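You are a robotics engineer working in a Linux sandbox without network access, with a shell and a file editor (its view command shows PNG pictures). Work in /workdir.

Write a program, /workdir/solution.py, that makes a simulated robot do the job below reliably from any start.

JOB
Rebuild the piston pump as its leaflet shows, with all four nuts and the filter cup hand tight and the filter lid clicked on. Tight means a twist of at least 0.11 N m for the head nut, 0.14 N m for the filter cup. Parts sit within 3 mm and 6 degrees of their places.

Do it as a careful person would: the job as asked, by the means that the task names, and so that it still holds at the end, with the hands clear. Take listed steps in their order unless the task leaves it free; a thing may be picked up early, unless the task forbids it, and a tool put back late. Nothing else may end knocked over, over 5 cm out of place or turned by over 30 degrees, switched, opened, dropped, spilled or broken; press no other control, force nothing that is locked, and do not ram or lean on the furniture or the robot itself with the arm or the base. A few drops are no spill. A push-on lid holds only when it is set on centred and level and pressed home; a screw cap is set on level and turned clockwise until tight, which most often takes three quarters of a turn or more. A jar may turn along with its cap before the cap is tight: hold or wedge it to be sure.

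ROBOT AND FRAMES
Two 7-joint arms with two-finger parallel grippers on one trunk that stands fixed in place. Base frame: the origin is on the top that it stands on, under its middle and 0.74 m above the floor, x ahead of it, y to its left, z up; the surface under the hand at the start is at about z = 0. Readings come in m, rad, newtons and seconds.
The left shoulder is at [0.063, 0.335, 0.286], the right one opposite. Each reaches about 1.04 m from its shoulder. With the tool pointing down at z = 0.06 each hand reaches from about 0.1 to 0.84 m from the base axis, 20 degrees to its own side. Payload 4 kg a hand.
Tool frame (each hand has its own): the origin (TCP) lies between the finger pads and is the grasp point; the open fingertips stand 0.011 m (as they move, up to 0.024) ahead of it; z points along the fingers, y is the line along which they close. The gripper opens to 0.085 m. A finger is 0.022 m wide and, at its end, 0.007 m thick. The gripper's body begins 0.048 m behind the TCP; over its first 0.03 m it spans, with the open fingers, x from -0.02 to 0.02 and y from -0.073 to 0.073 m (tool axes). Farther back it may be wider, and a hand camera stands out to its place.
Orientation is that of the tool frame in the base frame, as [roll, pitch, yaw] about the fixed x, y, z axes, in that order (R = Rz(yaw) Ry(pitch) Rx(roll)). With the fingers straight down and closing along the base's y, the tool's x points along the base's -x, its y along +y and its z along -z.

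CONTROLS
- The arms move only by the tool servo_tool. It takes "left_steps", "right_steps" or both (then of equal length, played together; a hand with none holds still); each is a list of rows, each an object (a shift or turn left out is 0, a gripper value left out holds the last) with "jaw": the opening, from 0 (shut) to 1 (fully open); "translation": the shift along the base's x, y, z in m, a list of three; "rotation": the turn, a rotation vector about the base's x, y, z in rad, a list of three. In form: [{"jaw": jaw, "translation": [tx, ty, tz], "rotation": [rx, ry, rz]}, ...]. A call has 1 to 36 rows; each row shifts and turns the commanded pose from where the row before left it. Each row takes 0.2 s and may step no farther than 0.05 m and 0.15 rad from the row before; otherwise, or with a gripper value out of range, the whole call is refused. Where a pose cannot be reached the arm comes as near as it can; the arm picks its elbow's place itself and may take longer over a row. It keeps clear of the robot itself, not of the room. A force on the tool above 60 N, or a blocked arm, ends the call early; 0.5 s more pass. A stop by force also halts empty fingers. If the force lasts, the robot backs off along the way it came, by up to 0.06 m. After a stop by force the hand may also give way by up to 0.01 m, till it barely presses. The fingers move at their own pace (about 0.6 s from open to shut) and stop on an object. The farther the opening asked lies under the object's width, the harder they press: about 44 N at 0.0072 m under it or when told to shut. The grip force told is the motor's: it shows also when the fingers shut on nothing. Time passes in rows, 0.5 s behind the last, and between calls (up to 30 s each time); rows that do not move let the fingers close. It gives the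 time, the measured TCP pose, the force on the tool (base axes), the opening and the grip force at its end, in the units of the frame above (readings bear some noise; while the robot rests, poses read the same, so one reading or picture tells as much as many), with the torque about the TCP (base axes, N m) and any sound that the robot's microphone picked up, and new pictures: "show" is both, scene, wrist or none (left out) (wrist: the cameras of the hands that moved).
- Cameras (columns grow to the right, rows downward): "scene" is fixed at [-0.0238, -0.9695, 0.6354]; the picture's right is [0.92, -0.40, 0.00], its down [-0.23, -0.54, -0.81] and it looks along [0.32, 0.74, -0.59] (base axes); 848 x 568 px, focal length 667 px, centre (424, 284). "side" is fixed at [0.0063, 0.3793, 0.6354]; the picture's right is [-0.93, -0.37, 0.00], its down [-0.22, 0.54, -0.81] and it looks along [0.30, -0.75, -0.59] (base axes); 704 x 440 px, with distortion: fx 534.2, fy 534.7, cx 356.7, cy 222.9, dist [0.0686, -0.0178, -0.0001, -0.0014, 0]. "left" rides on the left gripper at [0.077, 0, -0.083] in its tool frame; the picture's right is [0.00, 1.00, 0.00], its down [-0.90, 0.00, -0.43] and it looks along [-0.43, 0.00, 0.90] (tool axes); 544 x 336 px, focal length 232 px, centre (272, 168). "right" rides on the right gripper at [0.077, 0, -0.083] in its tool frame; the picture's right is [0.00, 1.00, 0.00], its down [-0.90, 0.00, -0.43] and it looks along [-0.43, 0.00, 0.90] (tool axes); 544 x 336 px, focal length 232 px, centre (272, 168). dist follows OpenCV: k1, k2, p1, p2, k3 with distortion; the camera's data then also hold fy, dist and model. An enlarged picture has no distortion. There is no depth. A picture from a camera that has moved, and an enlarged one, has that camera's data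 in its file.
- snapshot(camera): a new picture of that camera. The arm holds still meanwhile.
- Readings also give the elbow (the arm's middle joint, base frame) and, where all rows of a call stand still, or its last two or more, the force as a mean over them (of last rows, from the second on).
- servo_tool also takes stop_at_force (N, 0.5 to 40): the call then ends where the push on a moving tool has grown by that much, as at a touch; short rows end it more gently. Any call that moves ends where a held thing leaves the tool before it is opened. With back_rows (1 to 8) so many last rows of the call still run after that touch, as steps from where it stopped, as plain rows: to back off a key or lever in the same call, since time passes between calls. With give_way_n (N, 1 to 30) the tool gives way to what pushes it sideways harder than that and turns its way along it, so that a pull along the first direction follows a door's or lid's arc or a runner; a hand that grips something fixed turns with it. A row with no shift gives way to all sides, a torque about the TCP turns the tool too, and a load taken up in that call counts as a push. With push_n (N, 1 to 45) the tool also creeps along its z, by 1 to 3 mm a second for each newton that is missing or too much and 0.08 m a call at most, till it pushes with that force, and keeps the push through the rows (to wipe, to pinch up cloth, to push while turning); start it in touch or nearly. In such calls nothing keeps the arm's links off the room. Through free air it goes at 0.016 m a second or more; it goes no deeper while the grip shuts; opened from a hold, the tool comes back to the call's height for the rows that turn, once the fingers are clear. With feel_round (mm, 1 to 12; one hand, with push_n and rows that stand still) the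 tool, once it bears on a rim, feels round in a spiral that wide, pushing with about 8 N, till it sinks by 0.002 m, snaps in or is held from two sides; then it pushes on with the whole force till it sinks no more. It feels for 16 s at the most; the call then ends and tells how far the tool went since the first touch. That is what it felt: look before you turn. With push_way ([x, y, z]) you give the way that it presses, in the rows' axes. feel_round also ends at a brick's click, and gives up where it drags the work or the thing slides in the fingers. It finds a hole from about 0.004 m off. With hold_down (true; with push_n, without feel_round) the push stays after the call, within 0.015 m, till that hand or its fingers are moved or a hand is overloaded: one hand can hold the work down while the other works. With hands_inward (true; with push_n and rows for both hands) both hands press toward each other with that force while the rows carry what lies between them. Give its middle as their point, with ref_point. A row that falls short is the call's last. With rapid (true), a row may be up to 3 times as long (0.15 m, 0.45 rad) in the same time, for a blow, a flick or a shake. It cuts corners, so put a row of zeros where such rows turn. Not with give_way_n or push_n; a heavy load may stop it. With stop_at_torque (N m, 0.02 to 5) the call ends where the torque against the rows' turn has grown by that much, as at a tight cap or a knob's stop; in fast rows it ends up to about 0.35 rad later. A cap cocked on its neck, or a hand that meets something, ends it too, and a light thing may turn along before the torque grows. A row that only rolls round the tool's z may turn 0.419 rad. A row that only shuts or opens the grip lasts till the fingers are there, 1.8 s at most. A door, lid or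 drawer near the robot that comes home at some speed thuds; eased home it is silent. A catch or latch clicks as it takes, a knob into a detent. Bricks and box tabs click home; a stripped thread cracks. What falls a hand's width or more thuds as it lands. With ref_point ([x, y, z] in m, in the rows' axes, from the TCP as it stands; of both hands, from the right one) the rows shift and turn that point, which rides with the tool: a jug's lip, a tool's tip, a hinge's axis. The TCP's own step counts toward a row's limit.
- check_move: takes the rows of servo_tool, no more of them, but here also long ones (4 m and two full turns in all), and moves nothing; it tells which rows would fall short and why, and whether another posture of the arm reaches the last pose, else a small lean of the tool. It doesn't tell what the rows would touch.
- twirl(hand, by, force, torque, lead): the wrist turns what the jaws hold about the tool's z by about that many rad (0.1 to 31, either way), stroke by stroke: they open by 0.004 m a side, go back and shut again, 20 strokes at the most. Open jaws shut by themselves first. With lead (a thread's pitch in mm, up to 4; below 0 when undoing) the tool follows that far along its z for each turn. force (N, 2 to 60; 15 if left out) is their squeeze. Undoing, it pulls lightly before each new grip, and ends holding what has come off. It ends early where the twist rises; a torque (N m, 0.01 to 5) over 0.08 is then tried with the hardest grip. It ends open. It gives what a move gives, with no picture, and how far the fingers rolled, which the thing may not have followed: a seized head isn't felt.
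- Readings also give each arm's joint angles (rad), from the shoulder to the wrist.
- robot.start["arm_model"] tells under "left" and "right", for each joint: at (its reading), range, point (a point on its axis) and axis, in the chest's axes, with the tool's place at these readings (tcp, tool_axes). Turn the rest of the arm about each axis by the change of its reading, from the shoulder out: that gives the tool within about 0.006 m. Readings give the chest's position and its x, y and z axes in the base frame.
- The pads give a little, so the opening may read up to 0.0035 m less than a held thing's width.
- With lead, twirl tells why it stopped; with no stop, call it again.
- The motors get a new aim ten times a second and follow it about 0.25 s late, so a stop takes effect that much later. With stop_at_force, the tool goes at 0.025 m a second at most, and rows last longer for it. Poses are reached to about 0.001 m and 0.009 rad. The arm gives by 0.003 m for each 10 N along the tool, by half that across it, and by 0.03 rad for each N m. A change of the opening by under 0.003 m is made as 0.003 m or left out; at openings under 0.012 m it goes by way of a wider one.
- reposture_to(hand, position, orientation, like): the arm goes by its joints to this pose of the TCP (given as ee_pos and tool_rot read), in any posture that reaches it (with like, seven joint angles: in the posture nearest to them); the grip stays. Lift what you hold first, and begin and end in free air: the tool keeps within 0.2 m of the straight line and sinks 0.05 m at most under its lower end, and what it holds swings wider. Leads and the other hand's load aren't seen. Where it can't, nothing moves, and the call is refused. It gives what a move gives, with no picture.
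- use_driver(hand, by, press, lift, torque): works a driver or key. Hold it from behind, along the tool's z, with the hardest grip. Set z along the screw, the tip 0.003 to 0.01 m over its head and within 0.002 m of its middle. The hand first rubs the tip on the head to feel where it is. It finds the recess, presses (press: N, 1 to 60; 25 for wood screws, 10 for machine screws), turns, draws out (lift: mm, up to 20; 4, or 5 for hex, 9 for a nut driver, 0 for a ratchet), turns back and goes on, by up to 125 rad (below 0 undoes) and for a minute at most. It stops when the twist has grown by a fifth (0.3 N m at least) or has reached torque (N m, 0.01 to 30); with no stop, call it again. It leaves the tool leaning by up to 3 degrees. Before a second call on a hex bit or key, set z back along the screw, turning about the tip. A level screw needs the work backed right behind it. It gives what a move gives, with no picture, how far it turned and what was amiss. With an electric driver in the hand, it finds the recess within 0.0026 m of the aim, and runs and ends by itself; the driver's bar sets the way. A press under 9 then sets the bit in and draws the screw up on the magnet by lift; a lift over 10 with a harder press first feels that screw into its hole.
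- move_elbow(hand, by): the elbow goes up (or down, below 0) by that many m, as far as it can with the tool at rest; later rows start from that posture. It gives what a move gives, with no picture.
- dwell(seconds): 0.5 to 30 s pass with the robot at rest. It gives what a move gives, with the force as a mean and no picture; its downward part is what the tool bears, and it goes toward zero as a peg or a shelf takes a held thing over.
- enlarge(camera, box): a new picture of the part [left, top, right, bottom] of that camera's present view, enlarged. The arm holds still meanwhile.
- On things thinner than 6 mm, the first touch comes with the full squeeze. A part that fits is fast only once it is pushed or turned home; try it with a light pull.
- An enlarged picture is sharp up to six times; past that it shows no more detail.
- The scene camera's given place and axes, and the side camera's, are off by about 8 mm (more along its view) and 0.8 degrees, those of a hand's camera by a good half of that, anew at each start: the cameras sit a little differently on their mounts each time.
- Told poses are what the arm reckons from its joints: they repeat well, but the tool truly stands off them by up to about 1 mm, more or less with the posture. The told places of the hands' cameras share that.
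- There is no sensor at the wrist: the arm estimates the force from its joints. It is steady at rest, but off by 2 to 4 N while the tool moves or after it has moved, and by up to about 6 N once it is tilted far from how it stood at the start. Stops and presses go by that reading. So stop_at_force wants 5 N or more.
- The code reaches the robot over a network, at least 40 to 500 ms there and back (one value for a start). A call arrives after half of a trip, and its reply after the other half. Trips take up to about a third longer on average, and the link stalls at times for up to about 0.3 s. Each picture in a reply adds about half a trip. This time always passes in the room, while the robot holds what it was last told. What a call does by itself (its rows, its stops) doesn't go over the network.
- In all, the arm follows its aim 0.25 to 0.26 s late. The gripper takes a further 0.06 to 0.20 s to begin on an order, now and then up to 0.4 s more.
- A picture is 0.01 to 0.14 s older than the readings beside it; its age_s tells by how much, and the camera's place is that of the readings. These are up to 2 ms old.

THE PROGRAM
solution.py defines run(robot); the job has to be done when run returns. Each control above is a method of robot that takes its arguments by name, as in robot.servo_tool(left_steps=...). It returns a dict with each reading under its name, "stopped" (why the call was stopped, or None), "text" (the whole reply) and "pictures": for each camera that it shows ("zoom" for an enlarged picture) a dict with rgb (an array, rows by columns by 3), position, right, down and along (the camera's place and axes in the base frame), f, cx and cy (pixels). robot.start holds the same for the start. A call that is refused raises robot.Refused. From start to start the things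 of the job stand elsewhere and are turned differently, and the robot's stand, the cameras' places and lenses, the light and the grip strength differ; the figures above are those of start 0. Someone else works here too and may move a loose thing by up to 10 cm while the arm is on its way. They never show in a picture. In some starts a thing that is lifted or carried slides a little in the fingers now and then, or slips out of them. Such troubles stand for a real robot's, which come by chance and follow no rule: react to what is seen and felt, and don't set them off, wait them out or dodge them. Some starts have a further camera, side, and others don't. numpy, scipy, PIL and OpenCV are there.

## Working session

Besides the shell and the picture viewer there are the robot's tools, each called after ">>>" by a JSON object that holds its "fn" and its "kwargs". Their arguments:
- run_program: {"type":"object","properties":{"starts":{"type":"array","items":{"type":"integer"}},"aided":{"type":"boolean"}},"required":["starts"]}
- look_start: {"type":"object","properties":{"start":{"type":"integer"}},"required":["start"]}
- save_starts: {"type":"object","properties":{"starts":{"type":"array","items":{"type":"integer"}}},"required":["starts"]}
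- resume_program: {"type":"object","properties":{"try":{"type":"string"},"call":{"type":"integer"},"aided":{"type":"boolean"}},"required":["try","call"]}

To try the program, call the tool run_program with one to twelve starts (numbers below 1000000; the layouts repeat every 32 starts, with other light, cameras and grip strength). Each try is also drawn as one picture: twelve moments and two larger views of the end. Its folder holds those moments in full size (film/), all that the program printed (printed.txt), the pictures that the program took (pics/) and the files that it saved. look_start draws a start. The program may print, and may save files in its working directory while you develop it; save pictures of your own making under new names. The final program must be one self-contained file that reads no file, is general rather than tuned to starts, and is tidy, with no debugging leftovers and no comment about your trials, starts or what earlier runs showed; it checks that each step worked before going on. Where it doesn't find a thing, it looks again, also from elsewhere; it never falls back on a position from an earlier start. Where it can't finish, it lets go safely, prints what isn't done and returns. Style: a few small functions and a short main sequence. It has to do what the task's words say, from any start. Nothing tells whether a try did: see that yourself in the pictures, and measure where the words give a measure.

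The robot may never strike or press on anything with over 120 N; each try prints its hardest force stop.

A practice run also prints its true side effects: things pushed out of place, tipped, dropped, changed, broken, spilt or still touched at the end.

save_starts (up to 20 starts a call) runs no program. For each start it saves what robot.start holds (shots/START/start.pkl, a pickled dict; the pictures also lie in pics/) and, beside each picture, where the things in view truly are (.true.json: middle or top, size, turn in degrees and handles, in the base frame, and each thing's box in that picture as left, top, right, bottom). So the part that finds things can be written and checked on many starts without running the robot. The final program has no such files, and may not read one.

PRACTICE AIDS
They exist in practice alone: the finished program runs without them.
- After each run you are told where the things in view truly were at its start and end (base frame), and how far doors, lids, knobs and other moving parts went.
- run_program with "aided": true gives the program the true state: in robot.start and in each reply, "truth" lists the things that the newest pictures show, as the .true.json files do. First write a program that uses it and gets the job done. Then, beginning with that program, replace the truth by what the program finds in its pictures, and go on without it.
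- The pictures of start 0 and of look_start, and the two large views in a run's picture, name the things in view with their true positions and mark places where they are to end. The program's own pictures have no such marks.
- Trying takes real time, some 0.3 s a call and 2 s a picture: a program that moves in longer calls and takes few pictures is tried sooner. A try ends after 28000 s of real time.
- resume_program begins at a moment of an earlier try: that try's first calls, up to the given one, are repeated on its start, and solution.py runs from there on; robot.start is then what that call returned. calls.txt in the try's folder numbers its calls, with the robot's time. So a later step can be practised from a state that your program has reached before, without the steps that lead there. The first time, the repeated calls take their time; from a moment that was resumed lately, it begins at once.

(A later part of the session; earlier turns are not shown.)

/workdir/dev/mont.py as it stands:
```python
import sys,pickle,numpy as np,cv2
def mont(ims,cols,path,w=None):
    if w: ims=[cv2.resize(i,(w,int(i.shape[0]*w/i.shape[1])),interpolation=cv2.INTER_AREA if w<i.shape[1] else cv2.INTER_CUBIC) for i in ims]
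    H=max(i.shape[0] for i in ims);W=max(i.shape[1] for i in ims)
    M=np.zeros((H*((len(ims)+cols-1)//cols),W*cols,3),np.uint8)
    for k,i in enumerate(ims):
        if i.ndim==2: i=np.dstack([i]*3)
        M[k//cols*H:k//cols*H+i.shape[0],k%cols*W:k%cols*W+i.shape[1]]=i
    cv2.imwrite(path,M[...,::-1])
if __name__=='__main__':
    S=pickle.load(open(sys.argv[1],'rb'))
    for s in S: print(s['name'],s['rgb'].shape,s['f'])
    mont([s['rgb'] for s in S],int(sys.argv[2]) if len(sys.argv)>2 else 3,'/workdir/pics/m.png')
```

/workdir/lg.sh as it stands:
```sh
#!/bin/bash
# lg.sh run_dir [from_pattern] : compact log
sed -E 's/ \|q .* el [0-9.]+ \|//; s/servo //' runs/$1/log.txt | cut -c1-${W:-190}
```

>>> {"fn": "run_program", "kwargs": {"starts": [78,91,85,90,92,84,73,106,96,97,98,99]}}

```text
start 78: the program ran to its end; ended at 448 s after 311 calls; force stops 0; side effects: pump nut3 is still touched; picture: runs/032_start78/film.png
truly, at the start (base frame, m): finned cylinder middle [0.145, 0.028, 0.022], turned 28.0 degrees; piston middle [0.225, 0.226, 0.033], turned -104.0 degrees; valve plate middle [0.338, 0.084, 0.016], turned -113.0 degrees; disc valve middle [0.33, -0.15, 0.008], turned -63.0 degrees; disc valve middle [0.186, -0.131, 0.008], turned 113.0 degrees; cylinder head middle [0.248, 0.132, 0.018], turned 94.0 degrees; pleated filter middle [0.424, -0.209, 0.013], turned -94.0 degrees; head nut middle [0.44, -0.267, 0.008], turned -109.0 degrees; head nut middle [0.395, -0.305, 0.008], turned -97.0 degrees; head nut middle [0.279, -0.292, 0.007], turned 88.0 degrees; head nut middle [0.408, -0.095, 0.008], turned -7.0 degrees; filter cup middle [-0.013, -0.243, 0.015], turned -105.0 degrees; filter lid middle [0.327, -0.321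, 0.009], turned -54.0 degrees; pump leaflet middle [0.554, 0.048, 0.133], turned -92.0 degrees; pump crankcase middle [0.288, -0.055, 0.067], turned -90.0 degrees; pegged nut block middle [0.206, -0.24, 0.009], turned -89.0 degrees
truly, at the end (base frame, m): finned cylinder middle [0.28, -0.055, 0.072], turned 90.0 degrees; piston middle [0.279, -0.054, 0.057], turned -127.0 degrees; valve plate middle [0.28, -0.054, 0.098], turned -90.0 degrees; disc valve middle [0.28, -0.066, 0.106], turned -43.0 degrees; disc valve middle [0.28, -0.043, 0.106], turned 111.0 degrees; cylinder head middle [0.28, -0.054, 0.12], turned 90.0 degrees; pleated filter middle [0.424, -0.209, 0.013], turned -94.0 degrees; head nut middle [0.44, -0.267, 0.008], turned -109.0 degrees; head nut middle [0.395, -0.305, 0.008], turned -97.0 degrees; head nut middle [0.279, -0.292, 0.007], turned 88.0 degrees; head nut middle [0.261, -0.025, 0.136], turned 0.0 degrees; filter cup middle [-0.013, -0.243, 0.015], turned -105.0 degrees; filter lid middle [0.327, -0.321, 0.009], turned -54.0 degrees; pump crankcase middle [0.288, -0.055, 0.067], turned -90.0 degrees; short plate rest middle [0.338, 0.084, 0.006], turned -113.0 degrees; pegged nut block middle [0.206, -0.24, 0.009], turned -89.0 degrees

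start 91: the program ran to its end; ended at 194 s after 123 calls; force stops 0; side effects: none; picture: runs/032_start91/film.png
truly, at the start (base frame, m): finned cylinder middle [0.142, 0.092, 0.022], turned 157.0 degrees; piston middle [0.192, 0.24, 0.033], turned 72.0 degrees; valve plate middle [0.373, 0.083, 0.016], turned -75.0 degrees; disc valve middle [0.136, 0.0, 0.008], turned 160.0 degrees; disc valve middle [0.141, -0.059, 0.008], turned -47.0 degrees; cylinder head middle [0.267, 0.092, 0.018], turned 125.0 degrees; pleated filter middle [0.405, -0.32, 0.013], turned -87.0 degrees; head nut middle [0.026, -0.189, 0.008], turned -49.0 degrees; head nut middle [0.182, -0.008, 0.008], turned -78.0 degrees; head nut middle [0.39, 0.008, 0.008], turned -143.0 degrees; head nut middle [0.243, -0.388, 0.008], turned -55.0 degrees; filter cup middle [0.4, -0.183, 0.015], turned 117.0 degrees; filter lid middle [0.481, -0.364, 0.009], turned 179.0 degrees; pump leaflet middle [0.561, -0.076, 0.133], turned -89.0 degrees; light switch rocker middle [0.686, -0.25, 0.453], turned to 7.0 degrees (shut -7.0, open 7.0); short plate rest middle [0.373, 0.083, 0.006], turned -75.0 degrees
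truly, at the end (base frame, m): finned cylinder middle [0.142, 0.092, 0.022], turned 157.0 degrees; piston middle [0.192, 0.24, 0.033], turned 72.0 degrees; valve plate middle [0.373, 0.083, 0.016], turned -75.0 degrees; disc valve middle [0.136, 0.0, 0.008], turned 160.0 degrees; disc valve middle [0.141, -0.059, 0.008], turned -47.0 degrees; cylinder head middle [0.267, 0.092, 0.018], turned 125.0 degrees; pleated filter middle [0.405, -0.32, 0.013], turned -87.0 degrees; head nut middle [0.026, -0.189, 0.008], turned -49.0 degrees; head nut middle [0.182, -0.008, 0.008], turned -78.0 degrees; head nut middle [0.39, 0.008, 0.008], turned -143.0 degrees; head nut middle [0.243, -0.388, 0.008], turned -55.0 degrees; filter cup middle [0.4, -0.183, 0.015], turned 117.0 degrees; filter lid middle [0.481, -0.364, 0.009], turned 179.0 degrees; pump crankcase middle [0.288, -0.055, 0.067], turned -90.0 degrees; short plate rest middle [0.373, 0.083, 0.006], turned -75.0 degrees; pump leaflet middle [0.561, -0.076, 0.133], turned -89.0 degrees
truly, parts that move: light switch rocker turns from -7 (shut) to 7 (open) degrees: 7 at the start, 7 to 7 on the way, 7 at the end

start 85: the program ran to its end; ended at 178 s after 122 calls; force stops 0; side effects: none; picture: runs/032_start85/film.png
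truly, at the start (base frame, m): finned cylinder middle [0.191, 0.008, 0.022], turned -86.0 degrees; piston middle [0.49, 0.181, 0.033], turned -1.0 degrees; valve plate middle [0.431, 0.041, 0.016], turned -119.0 degrees; disc valve middle [0.404, -0.434, 0.008], turned 158.0 degrees; disc valve middle [0.46, -0.212, 0.008], turned 49.0 degrees; cylinder head middle [0.27, 0.096, 0.018], turned 96.0 degrees; pleated filter middle [0.216, -0.109, 0.013], turned 79.0 degrees; head nut middle [0.453, -0.426, 0.008], turned 60.0 degrees; head nut middle [0.326, -0.24, 0.008], turned -90.0 degrees; head nut middle [0.486, -0.437, 0.008], turned -91.0 degrees; head nut middle [0.486, -0.145, 0.008], turned -64.0 degrees; filter cup middle [0.386, -0.261, 0.015], turned -97.0 degrees; filter lid middle [0.015, -0.222, 0.009], turned -18.0 degrees; pump leaflet middle [0.614, -0.105, 0.133], turned -90.0 degrees; short plate rest middle [0.431, 0.041, 0.006], turned -119.0 degrees; pump crankcase middle [0.338, -0.105, 0.067], turned -90.0 degrees
truly, at the end (base frame, m): finned cylinder middle [0.191, 0.008, 0.022], turned -86.0 degrees; piston middle [0.49, 0.181, 0.033], turned -1.0 degrees; valve plate middle [0.431, 0.041, 0.016], turned -119.0 degrees; disc valve middle [0.404, -0.434, 0.008], turned 158.0 degrees; disc valve middle [0.46, -0.212, 0.008], turned 49.0 degrees; cylinder head middle [0.27, 0.096, 0.018], turned 96.0 degrees; pleated filter middle [0.216, -0.109, 0.013], turned 79.0 degrees; head nut middle [0.453, -0.426, 0.008], turned 60.0 degrees; head nut middle [0.326, -0.24, 0.008], turned -90.0 degrees; head nut middle [0.486, -0.437, 0.008], turned -91.0 degrees; head nut middle [0.486, -0.145, 0.008], turned -64.0 degrees; filter cup middle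 [0.386, -0.261, 0.015], turned -97.0 degrees; filter lid middle [0.015, -0.222, 0.009], turned -18.0 degrees; pump crankcase middle [0.338, -0.105, 0.067], turned -90.0 degrees; short plate rest middle [0.431, 0.041, 0.006], turned -119.0 degrees; pump leaflet middle [0.614, -0.105, 0.133], turned -90.0 degrees
truly, parts that move: light switch rocker turns from -7 (shut) to 7 (open) degrees: 7 at the start, 7 to 7 on the way, 7 at the end

start 90: the program ran to its end; ended at 391 s after 246 calls; force stops 0; side effects: pump nut2 is still touched; picture: runs/032_start90/film.png
truly, at the start (base frame, m): finned cylinder middle [0.15, -0.207, 0.022], turned 43.0 degrees; piston middle [0.411, -0.286, 0.033], turned 119.0 degrees; valve plate middle [0.29, -0.231, 0.016], turned -54.0 degrees; disc valve middle [0.343, -0.526, 0.008], turned -66.0 degrees; disc valve middle [0.409, -0.633, 0.008], turned -159.0 degrees; cylinder head middle [0.112, -0.425, 0.018], turned 178.0 degrees; pleated filter middle [0.106, -0.632, 0.013], turned -127.0 degrees; head nut middle [0.456, -0.385, 0.008], turned 46.0 degrees; head nut middle [0.216, -0.365, 0.008], turned 45.0 degrees; head nut middle [0.365, -0.739, 0.008], turned 0.0 degrees; head nut middle [0.195, -0.439, 0.008], turned -96.0 degrees; filter cup middle [0.428, -0.573, 0.015], turned -176.0 degrees; filter lid middle [0.561, -0.693, 0.009], turned 2.0 degrees; spring bolt middle [0.298, -0.046, 0.018], turned -90.0 degrees; spring bolt middle [0.298, -0.002, 0.018], turned -90.0 degrees; pressure plate middle [0.405, 0.038, 0.024], turned -104.0 degrees
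truly, at the end (base frame, m): finned cylinder middle [0.33, -0.405, 0.072], turned 90.0 degrees; piston middle [0.331, -0.405, 0.057], turned 127.0 degrees; valve plate middle [0.331, -0.405, 0.098], turned -90.0 degrees; disc valve middle [0.331, -0.416, 0.106], turned 0.0 degrees; disc valve middle [0.331, -0.393, 0.106], turned -159.0 degrees; cylinder head middle [0.33, -0.405, 0.12], turned -90.0 degrees; pleated filter middle [0.106, -0.632, 0.013], turned -127.0 degrees; head nut middle [0.456, -0.385, 0.008], turned 46.0 degrees; head nut middle [0.216, -0.365, 0.008], turned 45.0 degrees; head nut middle [0.311, -0.375, 0.136], turned -59.0 degrees; head nut middle [0.195, -0.439, 0.008], turned -96.0 degrees; filter cup middle [0.428, -0.573, 0.015], turned -176.0 degrees; filter lid middle [0.561, -0.693, 0.009], turned 2.0 degrees; pump crankcase middle [0.338, -0.405, 0.067], turned -90.0 degrees; short plate rest middle [0.29, -0.231, 0.006], turned -54.0 degrees; pegged nut block middle [0.255, -0.595, 0.009], turned -90.0 degrees

start 92: the program ran to its end; ended at 439 s after 254 calls; force stops 0; side effects: pump nut3 is still touched; picture: runs/032_start92/film.png
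truly, at the start (base frame, m): finned cylinder middle [0.233, -0.308, 0.022], turned -21.0 degrees; piston middle [0.104, -0.45, 0.033], turned -169.0 degrees; valve plate middle [0.358, -0.31, 0.016], turned -99.0 degrees; disc valve middle [0.412, -0.514, 0.008], turned 44.0 degrees; disc valve middle [0.441, -0.44, 0.008], turned 148.0 degrees; cylinder head middle [0.214, -0.185, 0.018], turned 31.0 degrees; pleated filter middle [0.098, -0.723, 0.013], turned -71.0 degrees; head nut middle [0.112, -0.638, 0.008], turned 26.0 degrees; head nut middle [0.379, -0.587, 0.008], turned -39.0 degrees; head nut middle [0.348, -0.71, 0.008], turned -73.0 degrees; head nut middle [0.347, -0.563, 0.008], turned 9.0 degrees; filter cup middle [0.08, -0.558, 0.015], turned -174.0 degrees; filter lid middle [0.458, -0.733, 0.009], turned 88.0 degrees; pressure plate middle [0.355, -0.012, 0.024], turned -104.0 degrees; spring bolt middle [0.248, -0.052, 0.018], turned -90.0 degrees; spring bolt middle [0.248, -0.096, 0.018], turned -90.0 degrees
truly, at the end (base frame, m): finned cylinder middle [0.28, -0.456, 0.072], turned -90.0 degrees; piston middle [0.28, -0.456, 0.057], turned 166.0 degrees; valve plate middle [0.281, -0.455, 0.098], turned -90.0 degrees; disc valve middle [0.281, -0.467, 0.106], turned 46.0 degrees; disc valve middle [0.281, -0.444, 0.106], turned -134.0 degrees; cylinder head middle [0.28, -0.455, 0.12], turned 90.0 degrees; pleated filter middle [0.098, -0.723, 0.013], turned -71.0 degrees; head nut middle [0.112, -0.638, 0.008], turned 26.0 degrees; head nut middle [0.379, -0.587, 0.008], turned -39.0 degrees; head nut middle [0.348, -0.71, 0.008], turned -73.0 degrees; head nut middle [0.261, -0.425, 0.136], turned -60.0 degrees; filter cup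 middle [0.08, -0.558, 0.015], turned -174.0 degrees; filter lid middle [0.458, -0.733, 0.009], turned 88.0 degrees; pump crankcase middle [0.288, -0.455, 0.067], turned -90.0 degrees; short plate rest middle [0.358, -0.31, 0.006], turned -99.0 degrees; pegged nut block middle [0.205, -0.645, 0.009], turned -90.0 degrees
truly, parts that move: light switch rocker turns from -7 (shut) to 7 (open) degrees: 7 at the start, 7 to 7 on the way, 7 at the end

start 84: the program ran to its end; ended at 330 s after 223 calls; force stops 0; side effects: pump nut2 is still touched; picture: runs/032_start84/film.png
truly, at the start (base frame, m): finned cylinder middle [0.185, -0.444, 0.022], turned 147.0 degrees; piston middle [0.477, -0.105, 0.033], turned 139.0 degrees; valve plate middle [0.353, -0.235, 0.016], turned -94.0 degrees; disc valve middle [0.441, -0.338, 0.008], turned 163.0 degrees; disc valve middle [0.457, -0.372, 0.008], turned -121.0 degrees; cylinder head middle [0.255, -0.193, 0.018], turned 114.0 degrees; pleated filter middle [0.085, -0.601, 0.013], turned 66.0 degrees; head nut middle [0.26, -0.633, 0.019], turned 139.0 degrees; head nut middle [0.356, -0.552, 0.008], turned 112.0 degrees; head nut middle [0.145, -0.66, 0.008], turned 146.0 degrees; head nut middle [0.135, -0.54, 0.008], turned -162.0 degrees; filter cup middle [0.454, -0.551, 0.015], turned -168.0 degrees; filter lid middle [0.457, -0.696, 0.009], turned -93.0 degrees; pressure plate middle [0.405, 0.038, 0.024], turned -104.0 degrees; piston block middle [0.395, -0.143, 0.016], turned -90.0 degrees; long plate rest middle [0.405, 0.11, 0.006], turned -90.0 degrees
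truly, at the end (base frame, m): finned cylinder middle [0.331, -0.405, 0.072], turned 90.0 degrees; piston middle [0.33, -0.406, 0.057], turned 143.0 degrees; valve plate middle [0.33, -0.405, 0.098], turned -90.0 degrees; disc valve middle [0.331, -0.394, 0.106], turned 163.0 degrees; disc valve middle [0.331, -0.417, 0.106], turned -117.0 degrees; cylinder head middle [0.33, -0.405, 0.12], turned 90.0 degrees; pleated filter middle [0.085, -0.601, 0.013], turned 66.0 degrees; head nut middle [0.26, -0.633, 0.019], turned 139.0 degrees; head nut middle [0.356, -0.552, 0.008], turned 112.0 degrees; head nut middle [0.311, -0.375, 0.136], turned 120.0 degrees; head nut middle [0.135, -0.54, 0.008], turned -162.0 degrees; filter cup middle [0.454, -0.551, 0.015], turned -168.0 degrees; filter lid middle [0.457, -0.696, 0.009], turned -93.0 degrees; pump crankcase middle [0.338, -0.405, 0.067], turned -90.0 degrees; short plate rest middle [0.353, -0.235, 0.006], turned -94.0 degrees; piston block middle [0.395, -0.143, 0.016], turned -90.0 degrees
truly, parts that move: light switch rocker turns from -7 (shut) to 7 (open) degrees: 7 at the start, 7 to 7 on the way, 7 at the end

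start 73: the program ran to its end; ended at 335 s after 244 calls; force stops 0; side effects: pump nut3 is still touched; picture: runs/032_start73/film.png
truly, at the start (base frame, m): finned cylinder middle [0.171, -0.041, 0.022], turned 148.0 degrees; piston middle [0.251, 0.086, 0.033], turned 170.0 degrees; valve plate middle [0.434, 0.008, 0.016], turned -64.0 degrees; disc valve middle [0.32, -0.464, 0.008], turned -80.0 degrees; disc valve middle [0.314, -0.008, 0.008], turned 17.0 degrees; cylinder head middle [0.189, -0.177, 0.018], turned 123.0 degrees; pleated filter middle [0.446, -0.291, 0.013], turned 54.0 degrees; head nut middle [0.213, -0.256, 0.008], turned -100.0 degrees; head nut middle [0.327, -0.345, 0.008], turned -158.0 degrees; head nut middle [0.267, -0.455, 0.019], turned -120.0 degrees; head nut middle [0.149, -0.418, 0.008], turned -128.0 degrees; filter cup middle [0.47, -0.409, 0.015], turned 15.0 degrees; filter lid middle [0.388, -0.432, 0.009], turned -76.0 degrees; pump leaflet middle [0.601, -0.123, 0.133], turned -88.0 degrees; short plate rest middle [0.434, 0.008, 0.006], turned -64.0 degrees; pump crankcase middle [0.338, -0.155, 0.067], turned -90.0 degrees
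truly, at the end (base frame, m): finned cylinder middle [0.33, -0.155, 0.072], turned 90.0 degrees; piston middle [0.33, -0.155, 0.057], turned 156.0 degrees; valve plate middle [0.33, -0.155, 0.098], turned -90.0 degrees; disc valve middle [0.331, -0.167, 0.106], turned -142.0 degrees; disc valve middle [0.33, -0.144, 0.106], turned -30.0 degrees; cylinder head middle [0.33, -0.155, 0.12], turned 90.0 degrees; pleated filter middle [0.446, -0.291, 0.013], turned 54.0 degrees; head nut middle [0.213, -0.256, 0.008], turned -100.0 degrees; head nut middle [0.327, -0.345, 0.008], turned -158.0 degrees; head nut middle [0.267, -0.455, 0.019], turned -120.0 degrees; head nut middle [0.31, -0.125, 0.136], turned -60.0 degrees; filter cup middle [0.47, -0.409, 0.015], turned 15.0 degrees; filter lid middle [0.388, -0.432, 0.009], turned -76.0 degrees; pump crankcase middle [0.338, -0.155, 0.067], turned -90.0 degrees; short plate rest middle [0.434, 0.008, 0.006], turned -64.0 degrees; piston block middle [0.395, 0.107, 0.016], turned -90.0 degrees

start 106: the program ran to its end; ended at 344 s after 232 calls; force stops 0; side effects: pump nut1 is still touched; picture: runs/032_start106/film.png
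truly, at the start (base frame, m): finned cylinder middle [0.137, -0.017, 0.022], turned 93.0 degrees; piston middle [0.447, 0.031, 0.033], turned -125.0 degrees; valve plate middle [0.377, 0.052, 0.016], turned -90.0 degrees; disc valve middle [0.324, 0.011, 0.008], turned -114.0 degrees; disc valve middle [0.3, -0.194, 0.008], turned -177.0 degrees; cylinder head middle [0.094, 0.101, 0.018], turned -62.0 degrees; pleated filter middle [0.084, -0.202, 0.013], turned 97.0 degrees; head nut middle [0.129, -0.099, 0.008], turned 148.0 degrees; head nut middle [0.195, -0.063, 0.008], turned -13.0 degrees; head nut middle [0.209, -0.127, 0.008], turned 173.0 degrees; head nut middle [0.484, -0.232, 0.008], turned 93.0 degrees; filter cup middle [0.444, -0.062, 0.015], turned -93.0 degrees; filter lid middle [0.463, -0.362, 0.009], turned 74.0 degrees; pump leaflet middle [0.614, -0.105, 0.133], turned -90.0 degrees; short plate rest middle [0.377, 0.052, 0.006], turned -90.0 degrees; pump crankcase middle [0.338, -0.105, 0.067], turned -90.0 degrees
truly, at the end (base frame, m): finned cylinder middle [0.33, -0.106, 0.072], turned 90.0 degrees; piston middle [0.331, -0.106, 0.057], turned -126.0 degrees; valve plate middle [0.331, -0.105, 0.098], turned -90.0 degrees; disc valve middle [0.331, -0.093, 0.106], turned -46.0 degrees; disc valve middle [0.331, -0.117, 0.106], turned -176.0 degrees; cylinder head middle [0.331, -0.105, 0.12], turned -90.0 degrees; pleated filter middle [0.084, -0.202, 0.013], turned 97.0 degrees; head nut middle [0.129, -0.099, 0.008], turned 148.0 degrees; head nut middle [0.311, -0.075, 0.136], turned -60.0 degrees; head nut middle [0.209, -0.127, 0.008], turned 173.0 degrees; head nut middle [0.484, -0.232, 0.008], turned 93.0 degrees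; filter cup middle [0.444, -0.062, 0.015], turned -93.0 degrees; filter lid middle [0.463, -0.362, 0.009], turned 74.0 degrees; pump crankcase middle [0.338, -0.105, 0.067], turned -90.0 degrees; short plate rest middle [0.377, 0.052, 0.006], turned -90.0 degrees; pegged nut block middle [0.255, -0.295, 0.009], turned -90.0 degrees
truly, parts that move: light switch rocker turns from -7 (shut) to 7 (open) degrees: 7 at the start, 7 to 7 on the way, 7 at the end

start 96: the program ran to its end; ended at 1078 s after 452 calls; force stops 0; side effects: none; picture: runs/032_start96/film.png
truly, at the start (base frame, m): finned cylinder middle [0.248, -0.178, 0.022], turned 32.0 degrees; piston middle [0.143, -0.059, 0.033], turned -31.0 degrees; valve plate middle [0.384, -0.165, 0.016], turned -79.0 degrees; disc valve middle [0.443, -0.265, 0.008], turned 175.0 degrees; disc valve middle [0.487, -0.322, 0.008], turned 81.0 degrees; cylinder head middle [0.284, -0.035, 0.018], turned -168.0 degrees; pleated filter middle [0.439, -0.506, 0.013], turned 38.0 degrees; head nut middle [0.178, -0.248, 0.008], turned -178.0 degrees; head nut middle [0.493, -0.364, 0.008], turned 130.0 degrees; head nut middle [0.337, -0.593, 0.019], turned 52.0 degrees; head nut middle [0.335, -0.403, 0.008], turned -46.0 degrees; filter cup middle [0.193, -0.359, 0.015], turned -153.0 degrees; filter lid middle [0.142, -0.544, 0.009], turned 12.0 degrees; piston block middle [0.395, -0.043, 0.016], turned -90.0 degrees; pegged nut block middle [0.325, -0.523, 0.009], turned -92.0 degrees; short plate rest middle [0.384, -0.165, 0.006], turned -79.0 degrees
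truly, at the end (base frame, m): finned cylinder middle [0.33, -0.306, 0.072], turned 90.0 degrees; piston middle [0.33, -0.306, 0.057], turned -7.0 degrees; valve plate middle [0.33, -0.306, 0.098], turned -90.0 degrees; disc valve middle [0.251, -0.126, 0.008], turned 104.0 degrees; disc valve middle [0.489, -0.566, 0.008], turned 47.0 degrees; cylinder head middle [0.284, -0.035, 0.018], turned -168.0 degrees; pleated filter middle [0.439, -0.506, 0.013], turned 38.0 degrees; head nut middle [0.178, -0.248, 0.008], turned -178.0 degrees; head nut middle [0.493, -0.364, 0.008], turned 130.0 degrees; head nut middle [0.337, -0.593, 0.019], turned 52.0 degrees; head nut middle [0.335, -0.403, 0.008], turned -46.0 degrees; filter cup middle [0.193, -0.359, 0.015], turned -153.0 degrees; filter lid middle [0.142, -0.544, 0.009], turned 12.0 degrees; pegged nut block middle [0.325, -0.523, 0.009], turned -92.0 degrees; pump leaflet middle [0.614, -0.305, 0.133], turned -90.0 degrees; toothed steel ring middle [0.405, 0.618, 0.013], turned -69.0 degrees

start 97: the program ran to its end; ended at 165 s after 116 calls; force stops 0; side effects: none; picture: runs/032_start97/film.png
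truly, at the start (base frame, m): finned cylinder middle [0.19, -0.115, 0.022], turned 114.0 degrees; piston middle [0.445, 0.123, 0.033], turned 93.0 degrees; valve plate middle [0.383, -0.072, 0.016], turned -107.0 degrees; disc valve middle [0.451, -0.16, 0.008], turned -179.0 degrees; disc valve middle [0.312, -0.027, 0.008], turned 80.0 degrees; cylinder head middle [0.191, 0.012, 0.018], turned 46.0 degrees; pleated filter middle [0.374, -0.325, 0.013], turned -94.0 degrees; head nut middle [0.151, -0.412, 0.008], turned 87.0 degrees; head nut middle [0.254, -0.425, 0.019], turned -19.0 degrees; head nut middle [0.212, -0.352, 0.008], turned -151.0 degrees; head nut middle [0.183, -0.222, 0.008], turned -26.0 degrees; filter cup middle [0.457, -0.22, 0.015], turned 67.0 degrees; filter lid middle [0.449, -0.333, 0.009], turned -164.0 degrees; pump leaflet middle [0.614, -0.205, 0.133], turned -90.0 degrees; pegged nut block middle [0.264, -0.428, 0.009], turned -80.0 degrees; short plate rest middle [0.383, -0.072, 0.006], turned -107.0 degrees
truly, at the end (base frame, m): finned cylinder middle [0.19, -0.115, 0.022], turned 114.0 degrees; piston middle [0.445, 0.123, 0.033], turned 93.0 degrees; valve plate middle [0.383, -0.072, 0.016], turned -107.0 degrees; disc valve middle [0.451, -0.16, 0.008], turned -179.0 degrees; disc valve middle [0.312, -0.027, 0.008], turned 80.0 degrees; cylinder head middle [0.191, 0.012, 0.018], turned 46.0 degrees; pleated filter middle [0.374, -0.325, 0.013], turned -94.0 degrees; head nut middle [0.151, -0.412, 0.008], turned 87.0 degrees; head nut middle [0.254, -0.425, 0.019], turned -19.0 degrees; head nut middle [0.212, -0.352, 0.008], turned -151.0 degrees; head nut middle [0.183, -0.222, 0.008], turned -26.0 degrees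; filter cup middle [0.457, -0.22, 0.015], turned 67.0 degrees; filter lid middle [0.449, -0.333, 0.009], turned -164.0 degrees; clutch leaflet middle [0.614, 0.55, 0.133], turned -90.0 degrees

start 98: the program ran to its end; ended at 281 s after 223 calls; force stops 0; side effects: pump nut2 is still touched; picture: runs/032_start98/film.png
truly, at the start (base frame, m): finned cylinder middle [0.27, 0.055, 0.022], turned 100.0 degrees; piston middle [0.538, 0.169, 0.033], turned 155.0 degrees; valve plate middle [0.371, 0.036, 0.016], turned -99.0 degrees; disc valve middle [0.297, -0.433, 0.008], turned 161.0 degrees; disc valve middle [0.142, 0.034, 0.008], turned 153.0 degrees; cylinder head middle [0.458, -0.004, 0.018], turned 101.0 degrees; pleated filter middle [0.379, -0.28, 0.013], turned 164.0 degrees; head nut middle [0.253, -0.089, 0.008], turned 118.0 degrees; head nut middle [0.151, -0.409, 0.008], turned -177.0 degrees; head nut middle [0.195, -0.142, 0.008], turned -84.0 degrees; head nut middle [0.49, -0.173, 0.008], turned 118.0 degrees; filter cup middle [0.459, -0.251, 0.015], turned -117.0 degrees; filter lid middle [0.374, -0.41, 0.009], turned 5.0 degrees; pump leaflet middle [0.617, -0.088, 0.133], turned -90.0 degrees; pump crankcase middle [0.338, -0.105, 0.067], turned -90.0 degrees; short plate rest middle [0.371, 0.036, 0.006], turned -99.0 degrees
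truly, at the end (base frame, m): finned cylinder middle [0.33, -0.105, 0.072], turned 90.0 degrees; piston middle [0.33, -0.106, 0.057], turned 152.0 degrees; valve plate middle [0.33, -0.105, 0.098], turned -90.0 degrees; disc valve middle [0.33, -0.116, 0.106], turned 163.0 degrees; disc valve middle [0.331, -0.093, 0.106], turned 127.0 degrees; cylinder head middle [0.33, -0.104, 0.12], turned 90.0 degrees; pleated filter middle [0.379, -0.28, 0.013], turned 164.0 degrees; head nut middle [0.253, -0.089, 0.008], turned 118.0 degrees; head nut middle [0.151, -0.409, 0.008], turned -177.0 degrees; head nut middle [0.311, -0.075, 0.136], turned -60.0 degrees; head nut middle [0.49, -0.173, 0.008], turned 118.0 degrees; filter cup middle [0.459, -0.251, 0.015], turned -117.0 degrees; filter lid middle [0.374, -0.41, 0.009], turned 5.0 degrees; pump crankcase middle [0.338, -0.105, 0.067], turned -90.0 degrees; short plate rest middle [0.371, 0.036, 0.006], turned -99.0 degrees; pegged nut block middle [0.255, -0.295, 0.009], turned -90.0 degrees
truly, parts that move: light switch rocker turns from -7 (shut) to 7 (open) degrees: 7 at the start, 7 to 7 on the way, 7 at the end

start 99: the program ran to its end; ended at 685 s after 354 calls; force stops 0; side effects: clutch spring3 was pushed out of place; picture: runs/032_start99/film.png
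truly, at the start (base frame, m): finned cylinder middle [0.407, -0.084, 0.022], turned -95.0 degrees; piston middle [0.42, 0.081, 0.033], turned 78.0 degrees; valve plate middle [0.259, 0.085, 0.016], turned -119.0 degrees; disc valve middle [0.144, 0.015, 0.008], turned -29.0 degrees; disc valve middle [0.145, -0.383, 0.008], turned 124.0 degrees; cylinder head middle [0.072, 0.134, 0.018], turned 162.0 degrees; pleated filter middle [0.363, -0.199, 0.013], turned -179.0 degrees; head nut middle [0.429, -0.153, 0.008], turned 166.0 degrees; head nut middle [0.373, -0.383, 0.008], turned -25.0 degrees; head nut middle [0.406, -0.278, 0.008], turned -166.0 degrees; head nut middle [0.424, -0.351, 0.008], turned 28.0 degrees; filter cup middle [0.416, 0.007, 0.015], turned -169.0 degrees; filter lid middle [0.289, -0.371, 0.009], turned 179.0 degrees; pump leaflet middle [0.564, -0.055, 0.133], turned -90.0 degrees; light switch rocker middle [0.686, -0.25, 0.453], turned to 7.0 degrees (shut -7.0, open 7.0); pump crankcase middle [0.288, -0.055, 0.067], turned -90.0 degrees
truly, at the end (base frame, m): finned cylinder middle [0.28, -0.054, 0.072], turned -90.0 degrees; piston middle [0.28, -0.054, 0.057], turned 79.0 degrees; valve plate middle [0.28, -0.054, 0.098], turned -90.0 degrees; disc valve middle [0.28, -0.042, 0.106], turned -29.0 degrees; disc valve middle [0.274, -0.056, 0.11], turned 127.0 degrees; cylinder head middle [0.072, 0.134, 0.018], turned 162.0 degrees; pleated filter middle [0.363, -0.199, 0.013], turned -179.0 degrees; head nut middle [0.429, -0.153, 0.008], turned 166.0 degrees; head nut middle [0.373, -0.383, 0.008], turned -25.0 degrees; head nut middle [0.406, -0.278, 0.008], turned -166.0 degrees; head nut middle [0.424, -0.351, 0.008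], turned 28.0 degrees; filter cup middle [0.416, 0.007, 0.015], turned -169.0 degrees; filter lid middle [0.289, -0.371, 0.009], turned 179.0 degrees; clutch spring middle [0.323, -0.28, 0.011], turned -95.0 degrees; pegged nut block middle [0.205, -0.245, 0.009], turned -90.0 degrees; pump crankcase middle [0.288, -0.055, 0.067], turned -90.0 degrees
truly, parts that move: light switch rocker turns from -7 (shut) to 7 (open) degrees: 7 at the start, 7 to 7 on the way, 7 at the end
```

```bash
cd /workdir; for s in 78 91 85 90 92 84 73 106 96 97 98 99; do echo "== $s"; grep -E "PRINT|CRASH|Error|REFUSED|END" runs/032_start$s/log.txt | cut -c1-200; done; tail -30 runs/032_start98/log.txt | cut -c1-220
```

```text
== 78
PRINT Trouble: the hand finds no way to the place.
CRASH Traceback (most recent call last):
TypeError: The numpy boolean negative, the `-` operator, is not supported, use the `~` operator or the logical_not function instead.
END real 554
== 91
PRINT Stopped: the crankcase was not found. Not done: finned cylinder, piston, valve plate, disc valve, disc valve, cylinder head, head nut, head nut, head nut, head nut, filter cup, pleated filter, f
END real 189
== 85
PRINT Stopped: the crankcase was not found. Not done: finned cylinder, piston, valve plate, disc valve, disc valve, cylinder head, head nut, head nut, head nut, head nut, filter cup, pleated filter, f
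END real 166
== 90
PRINT Trouble: the finned cylinder left the fingers.
CRASH Traceback (most recent call last):
TypeError: The numpy boolean negative, the `-` operator, is not supported, use the `~` operator or the logical_not function instead.
END real 456
== 92
PRINT Trouble: the piston was not recognised in the fingers.
PRINT Trouble: the piston was not recognised in the fingers.
CRASH Traceback (most recent call last):
TypeError: The numpy boolean negative, the `-` operator, is not supported, use the `~` operator or the logical_not function instead.
END real 552
== 84
CRASH Traceback (most recent call last):
TypeError: The numpy boolean negative, the `-` operator, is not supported, use the `~` operator or the logical_not function instead.
END real 419
== 73
PRINT Trouble: the head nut caught on its way down.
CRASH Traceback (most recent call last):
TypeError: The numpy boolean negative, the `-` operator, is not supported, use the `~` operator or the logical_not function instead.
END real 410
== 106
CRASH Traceback (most recent call last):
TypeError: The numpy boolean negative, the `-` operator, is not supported, use the `~` operator or the logical_not function instead.
END real 425
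== 96
PRINT Trouble: the valve plate left the fingers.
PRINT Trouble: the disc valve does not go into its place.
PRINT Trouble: the disc valve does not go into its place.
PRINT Trouble: the disc valve left the fingers.
PRINT Trouble: the disc valve left the fingers.
PRINT Trouble: the disc valve does not go into its place.
PRINT Trouble: the disc valve does not go into its place.
PRINT Trouble: the disc valve does not go into its place.
PRINT Stopped: the disc valve could not be fitted. Not done: disc valve, disc valve, cylinder head, head nut, head nut, head nut, head nut, filter cup, pleated filter, filter lid.
END real 1795
== 97
PRINT Stopped: the crankcase was not found. Not done: finned cylinder, piston, valve plate, disc valve, disc valve, cylinder head, head nut, head nut, head nut, head nut, filter cup, pleated filter, f
END real 155
== 98
CRASH Traceback (most recent call last):
TypeError: The numpy boolean negative, the `-` operator, is not supported, use the `~` operator or the logical_not function instead.
END real 370
== 99
PRINT Trouble: the disc valve is not where it was seen.
PRINT Trouble: the hand finds no way to the place.
PRINT Trouble: the disc valve is not where it was seen.
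PRINT Trouble: the hand finds no way to the place.
PRINT Trouble: the hand finds no way to the place.
PRINT Trouble: the disc valve is not where it was seen.
PRINT Trouble: the hand's way was blocked.
PRINT Stopped: the disc valve could not be fitted. Not done: disc valve, cylinder head, head nut, head nut, head nut, head nut, filter cup, pleated filter, filter lid.
END real 775
  #218 273.6 servo 2  [311.2 -73.7 158.5] F [0.4, 0.4, 0.5] Mz 0.09 w 22.4 0.0 |q [ 0.68  0.39 -0.24  1.93  0.2   0.94  0.54] el 0.6752 |
  #219 274.6 servo 2  [310.6 -73.9 209.2] F [0.4, -0.2, 0.4] Mz -0.06 w 22.4 0.0 |q [ 0.66  0.31 -0.26  1.84  0.17  1.1   0.58] el 0.687 |
 fit 66 measure_pump [ 330.27 -105.64    0.  ] yaw 90.0 tilt [0. 0.] score 0.55 
 fit 67 seen_on_pump [311.3  -75.51 129.18] yaw 90.1 tilt [0. 0.] score 0.68 
  #221 277.3 servo 9  [312.1 -75.3 209.5] F [1.1, -0.1, 1.2] Mz 0.04 w 25.7 0.0 |q [ 0.39  0.27 -0.49  1.92  0.16  0.98  1.66] el 0.692 |
  #222 279.8 servo 2 {'stop_at_force': 12} [310.8 -75.9 160.2] F [1.3, 0.1, 1.4] Mz 0.09 w 25.2 0.0 |q [ 0.42  0.36 -0.47  2.    0.21  0.83  1.61] el 0.681 |
  #223 281.2 servo 2  [311.3 -75.  161.1] F [2.0, 1.8, 1.2] Mz 0.11 w 12.8 25.2 |q [ 0.42  0.36 -0.47  2.    0.21  0.83  1.61] el 0.681 |
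CRASH Traceback (most recent call last):
  File "solution.py", line 1245, in run
    if not RESUME: return _run(robot)
                          ~~~~^^^^^^^
  File "solution.py", line 1163, in run
    persevere(bench, steps[0])
    ~~~~~~~~~^^^^^^^^^^^^^^^^^
  File "solution.py", line 1236, in persevere
    try: return _persevere(bench, step)
                ~~~~~~~~~~^^^^^^^^^^^^^
  File "solution.py", line 1145, in persevere
    return install(bench, step)
  File "solution.py", line 1129, in install
    step.fasten(bench, step, part)
    ~~~~~~~~~~~^^^^^^^^^^^^^^^^^^^
  File "solution.py", line 1078, in screw_down
    tight = stroke(arm, kind, pitch, free)
  File "solution.py", line 1054, in stroke
    stops = 0 if arm.shift(-(free > 0) * turn * pitch * UP, -turn * UP, swing=0.21, **options) else stops + 1
                           ^^^^^^^^^^^
TypeError: The numpy boolean negative, the `-` operator, is not supported, use the `~` operator or the logical_not function instead.

END real 370
```

```bash
cd /workdir; ./lg.sh 032_start85 | head -60 | cut -c1-150; ls runs/032_start85 runs/032_start85/pics | head -50; cat dev/f1.py dev/lib.py
```

```text
  #1 4.4 0  [ 392.6 -440.   363.9] F [-0.1, 0.1, 0.1] Mz 0.01 w 85.1 0.0
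SURVEY
  #2 5.3 1  [ 392.3 -441.   399.7] F [1.0, -0.9, -0.7] Mz 0.09 w 85.1 0.0
  #3 6.2 2  [ 391.8 -440.4  400.1] F [0.9, -0.3, -0.8] Mz 0.12 w 85.1 0.2
  #4 10.0 12  [  68.1 -619.9  400. ] F [1.6, 0.3, -0.8] Mz -0.01 w 85.1 0.0
  #6 12.4 5  [ 245.  -565.4  399.7] F [1.2, 0.3, -0.4] Mz 0.18 w 85.1 0.0
  #8 14.2 5  [ 413.8 -639.5  400.5] F [0.8, -0.4, 0.3] Mz -0.13 w 85.1 0.0
  #10 16.1 6  [ 512.  -421.2  399.9] F [2.5, 0.2, -0.6] Mz 0.1 w 85.1 0.0
  #12 18.3 4  [ 351.8 -404.6  399.8] F [0.7, 0.5, -0.5] Mz 0.13 w 85.1 0.0
  #14 20.7 5  [ 336.1 -213.8  400.1] F [0.3, 2.1, -1.1] Mz 0.15 w 85.1 0.1
  #16 22.2 4  [ 498.8 -180.   400.2] F [1.0, 1.0, 0.9] Mz 0.14 w 85.1 0.1
  #18 24.3 7  [397.9  18.1 399.6] F [1.0, 0.6, -1.0] Mz 0.08 w 85.1 0.0
  #20 25.8 7  [306.   86.  400.5] F [1.4, 0.5, 0.0] Mz 0.12 w 85.1 0.1 right hand out of reach, approached as far as the arm can: row 4 (row 4: joint 
  #22 27.6 5  [210.1 -70.3 400.5] F [0.1, 0.4, 0.6] Mz 0.07 w 85.1 0.1
  #24 29.5 5  [ 20.  -63.7 399.8] F [1.0, 0.2, -0.5] Mz -0.06 w 85.1 0.1
  #26 33.6 13  [337.  -94.1 249.9] F [0.9, 1.1, -0.4] Mz 0.17 w 85.1 0.0
  #28 37.8 17  [337.5 -96.4 190.3] F [0.7, 0.0, -0.4] Mz 0.19 w 85.1 0.2
  #30 41.5 15  [337.6 -94.5 250.4] F [1.5, -0.2, -0.4] Mz 0.2 w 85.1 0.0
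  #32 43.1 3  [337.  -94.7 369.8] F [1.2, 1.2, -0.4] Mz 0.29 w 85.1 0.1
  #33 44.0 2  [337.  -94.7 369.8] F [1.3, 1.2, -0.6] Mz 0.28 w 85.1 0.1
  #34 48.6 20  [ 78.4 -61.1 370. ] F [0.0, 0.5, -0.9] Mz 0.19 w 85.1 0.1
  #36 50.4 5  [ 263.9 -108.6  369.8] F [0.8, 1.0, -1.0] Mz 0.02 w 85.1 0.0
  #38 53.6 6  [294.7  89.7 370.1] F [1.4, -0.5, -1.5] Mz 0.09 w 85.1 0.0
  #40 56.5 7  [464.8 -62.9 370. ] F [1.9, 1.6, -0.2] Mz 0.16 w 85.1 0.1
  #42 58.5 7  [ 520.4 -279.4  369.9] F [0.8, 1.2, 0.0] Mz 0.01 w 85.1 0.1
  #44 60.1 4  [ 356.1 -276.6  370. ] F [1.1, 1.3, -0.2] Mz 0.09 w 85.1 0.0
  #46 61.8 5  [ 326.8 -466.4  370.1] F [0.1, 1.0, -1.6] Mz 0.15 w 85.1 0.0
  #48 63.4 4  [ 481.6 -516.6  370.2] F [0.7, 0.3, 0.1] Mz -0.05 w 85.1 0.0
  #50 66.0 6  [ 338.7 -710.3  369.9] F [0.6, 1.3, 0.3] Mz 0.05 w 85.1 0.0
  #52 67.8 5  [ 190.5 -599.9  370.2] F [0.2, -0.7, -0.2] Mz 0.01 w 85.1 0.0
  #54 70.3 5  [   2.3 -615.2  369.6] F [0.6, 0.7, 0.0] Mz 0.09 w 85.1 0.1
  #56 78.6 35  [336.  -94.5 250.5] F [1.6, 0.3, -1.8] Mz 0.1 w 85.1 0.1
  #58 82.6 17  [336.8 -93.9 189.3] F [1.2, 0.0, -0.6] Mz 0.1 w 85.1 0.1
  #60 87.1 15  [335.3 -95.1 249.5] F [0.1, 1.0, 0.5] Mz 0.08 w 85.1 0.0
  #62 88.5 3  [334.9 -94.9 385.6] F [1.2, 0.4, -1.2] Mz 0.14 w 85.1 0.0
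  #63 89.5 2  [334.6 -94.7 385.5] F [0.6, 0.3, -1.2] Mz 0.08 w 85.1 0.0
  #64 94.5 22  [ 20.1 -63.  385. ] F [1.5, 1.8, 0.8] Mz 0.18 w 85.1 0.1
  #66 96.2 4  [155.  -45.4 385.3] F [0.7, 0.7, 0.0] Mz 0.15 w 85.1 0.2
  #68 98.4 6  [103.5 148.7 384.8] F [1.0, 0.8, -1.5] Mz 0.25 w 85.1 0.1
  #70 101.2 7  [322.5  78.  384.7] F [1.1, -0.2, -0.7] Mz 0.01 w 85.1 0.1
  #72 103.3 7  [458.9 -95.6 385.2] F [1.1, -0.1, -1.5] Mz 0.05 w 85.1 0.1
  #74 105.0 4  [ 308.6 -160.3  384.9] F [1.3, 0.8, -0.5] Mz 0.11 w 85.1 0.0
  #76 106.7 5  [ 359.4 -345.6  385. ] F [0.2, 0.8, 0.1] Mz 0.22 w 85.1 0.0
  #78 108.9 4  [ 522.  -330.5  384.4] F [0.3, 0.9, 0.9] Mz 0.1 w 85.1 0.1
  #80 110.8 6  [ 467.3 -563.9  385.3] F [1.3, -0.4, 0.9] Mz -0.02 w 85.1 0.1
  #82 112.6 5  [ 290.  -523.   385.1] F [1.3, 0.4, 1.1] Mz 0.06 w 85.1 0.1
  #84 115.0 5  [ 124.6 -613.   384.9] F [0.2, 1.8, 0.1] Mz 0.01 w 85.1 0.0
  #86 122.9 33  [336.1 -95.1 250. ] F [0.5, -0.7, 0.7] Mz 0.14 w 85.1 0.0
  #88 127.2 17  [336.3 -94.6 189.9] F [1.7, 0.5, -0.7] Mz 0.2 w 85.1 0.2
  #90 131.6 15  [336.2 -95.  249.2] F [1.2, 0.1, -0.7] Mz 0.16 w 85.1 0.0
  #92 133.2 4  [336.6 -95.2 400.6] F [0.5, 0.3, -0.7] Mz 0.17 w 85.1 0.2
  #93 134.2 2  [336.6 -95.3 400.3] F [0.3, 0.3, -0.6] Mz 0.17 w 85.1 0.1
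  #94 139.2 22  [ 20.4 -63.1 400.4] F [1.3, 0.2, -1.4] Mz 0.05 w 85.1 0.0
  #96 140.9 5  [209.7 -69.7 400. ] F [-0.2, -0.7, 0.2] Mz -0.06 w 85.1 0.1
  #98 142.7 6  [198.1 131.3 399.5] F [2.3, 0.0, -0.9] Mz 0.15 w 85.1 0.0
  #100 145.0 7  [396.8  16.9 400.3] F [0.8, 1.1, 0.0] Mz 0.11 w 85.1 0.1
  #102 147.1 7  [ 499.2 -179.1  400.9] F [1.5, 0.7, -0.8] Mz 0.07 w 85.1 0.0
  #104 148.6 4  [ 336.3 -212.9  399.5] F [1.4, 1.2, -0.2] Mz 0.14 w 85.1 0.0
  #106 151.1 5  [ 350.9 -403.7  400.1] F [1.3, 1.1, 0.1] Mz 0.17 w 85.1 0.1
  #108 152.6 4  [ 512.5 -421.5  400.2] F [0.0, 1.2, 0.7] Mz 0.15 w 85.1 0.2
runs/032_start85:
calls.txt
film
film.png
log.txt
pics
printed.txt
solution.py

runs/032_start85/pics:
000_left.json
000_left.png
000_right.json
000_right.png
000_scene.json
000_scene.png
000_side.json
000_side.png
006_zoom.json
006_zoom.png
009_zoom.json
009_zoom.png
011_zoom.json
011_zoom.png
013_zoom.json
013_zoom.png
016_zoom.json
016_zoom.png
018_zoom.json
018_zoom.png
020_zoom.json
020_zoom.png
023_zoom.json
023_zoom.png
025_zoom.json
025_zoom.png
027_zoom.json
027_zoom.png
030_zoom.json
030_zoom.png
032_zoom.json
032_zoom.png
035_zoom.json
035_zoom.png
037_zoom.json
037_zoom.png
043_zoom.json
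043_zoom.png
045_zoom.json
045_zoom.png
from lib import *
def run_find(f):
    D=pickle.load(open(f,'rb')); V=[View(s,D['mount']) for s in D['shots']]
    for v in V:
        v.tool=v.told@inv(CAMERA); v.screens.append(Thing(Kind('f',fingers(85),GREY),v.tool))
    t=time.time(); pump=find(V,[CRANKCASE])[0]; lf=find_leaflet(V,pump.where)
    for v in V: v.screens+=lf+[pump,POLE]
    th=find(V,PARTS); print(f.split('/')[-2:], 'pump %.2f'%pump.score,'t %.0f'%(time.time()-t))
    for k in dict.fromkeys(PARTS):
        print('   ',k.name[-6:],*['%.2f@%.0f,%.0f,%.0f%s'%(t.score,*t.middle,['','(L)','(D)'][round(t.tilt/LYING)]) for t in th if t.kind is k and t.score>0.38 and t.middle[1]-pump.middle[1]<355],end=' |')
    print()
for f in sys.argv[1:]: run_find(f)
import sys,glob,pickle,time
sys.path.insert(0,'/workdir/dev')
from mont import mont
for f in sorted(glob.glob('/workdir/src/[a-z]_*.py')): exec(compile(open(f).read(),f,'exec'))
np.set_printoptions(suppress=True,precision=2,linewidth=200)
RUNS=sorted(glob.glob('/workdir/runs/022_*/shots.pkl'))+sorted(glob.glob('/workdir/runs/*/survey.pkl'))
def load(f,calibrate=True):
    D=pickle.load(open(f,'rb')); S=D['shots']; T={}
    for s in S:
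        for t in s.get('truth',[]):
            if 'centre' in t: T[(t['name'],round(t['centre'][0],2),round(t['centre'][1],2))]=t
    T=list(T.values()); V=[View(s,np.eye(4)) for s in S]
    t=[t for t in T if t['name']=='pump crankcase'][0]
    pump=pose((t['centre'][0]*1e3-8,t['centre'][1]*1e3,0),(0,0,-np.pi/2))
    if not calibrate: return V,T,pump
    mount,p,sc=fit_mount([v for v in V if v.shows(pump[None,:3,3])[0]],CRANKCASE.shape,pump)
    for v in V: v.camera=v.told@mount
    return V,T,p,mount,sc,pump
def true_pose(t): return pose(np.r_[t['centre'][:2],t['foot_top_z'][0]]*1e3,(0,0,np.radians(t['yaw'])))
KINDS={k.name:k for k in PARTS}
```

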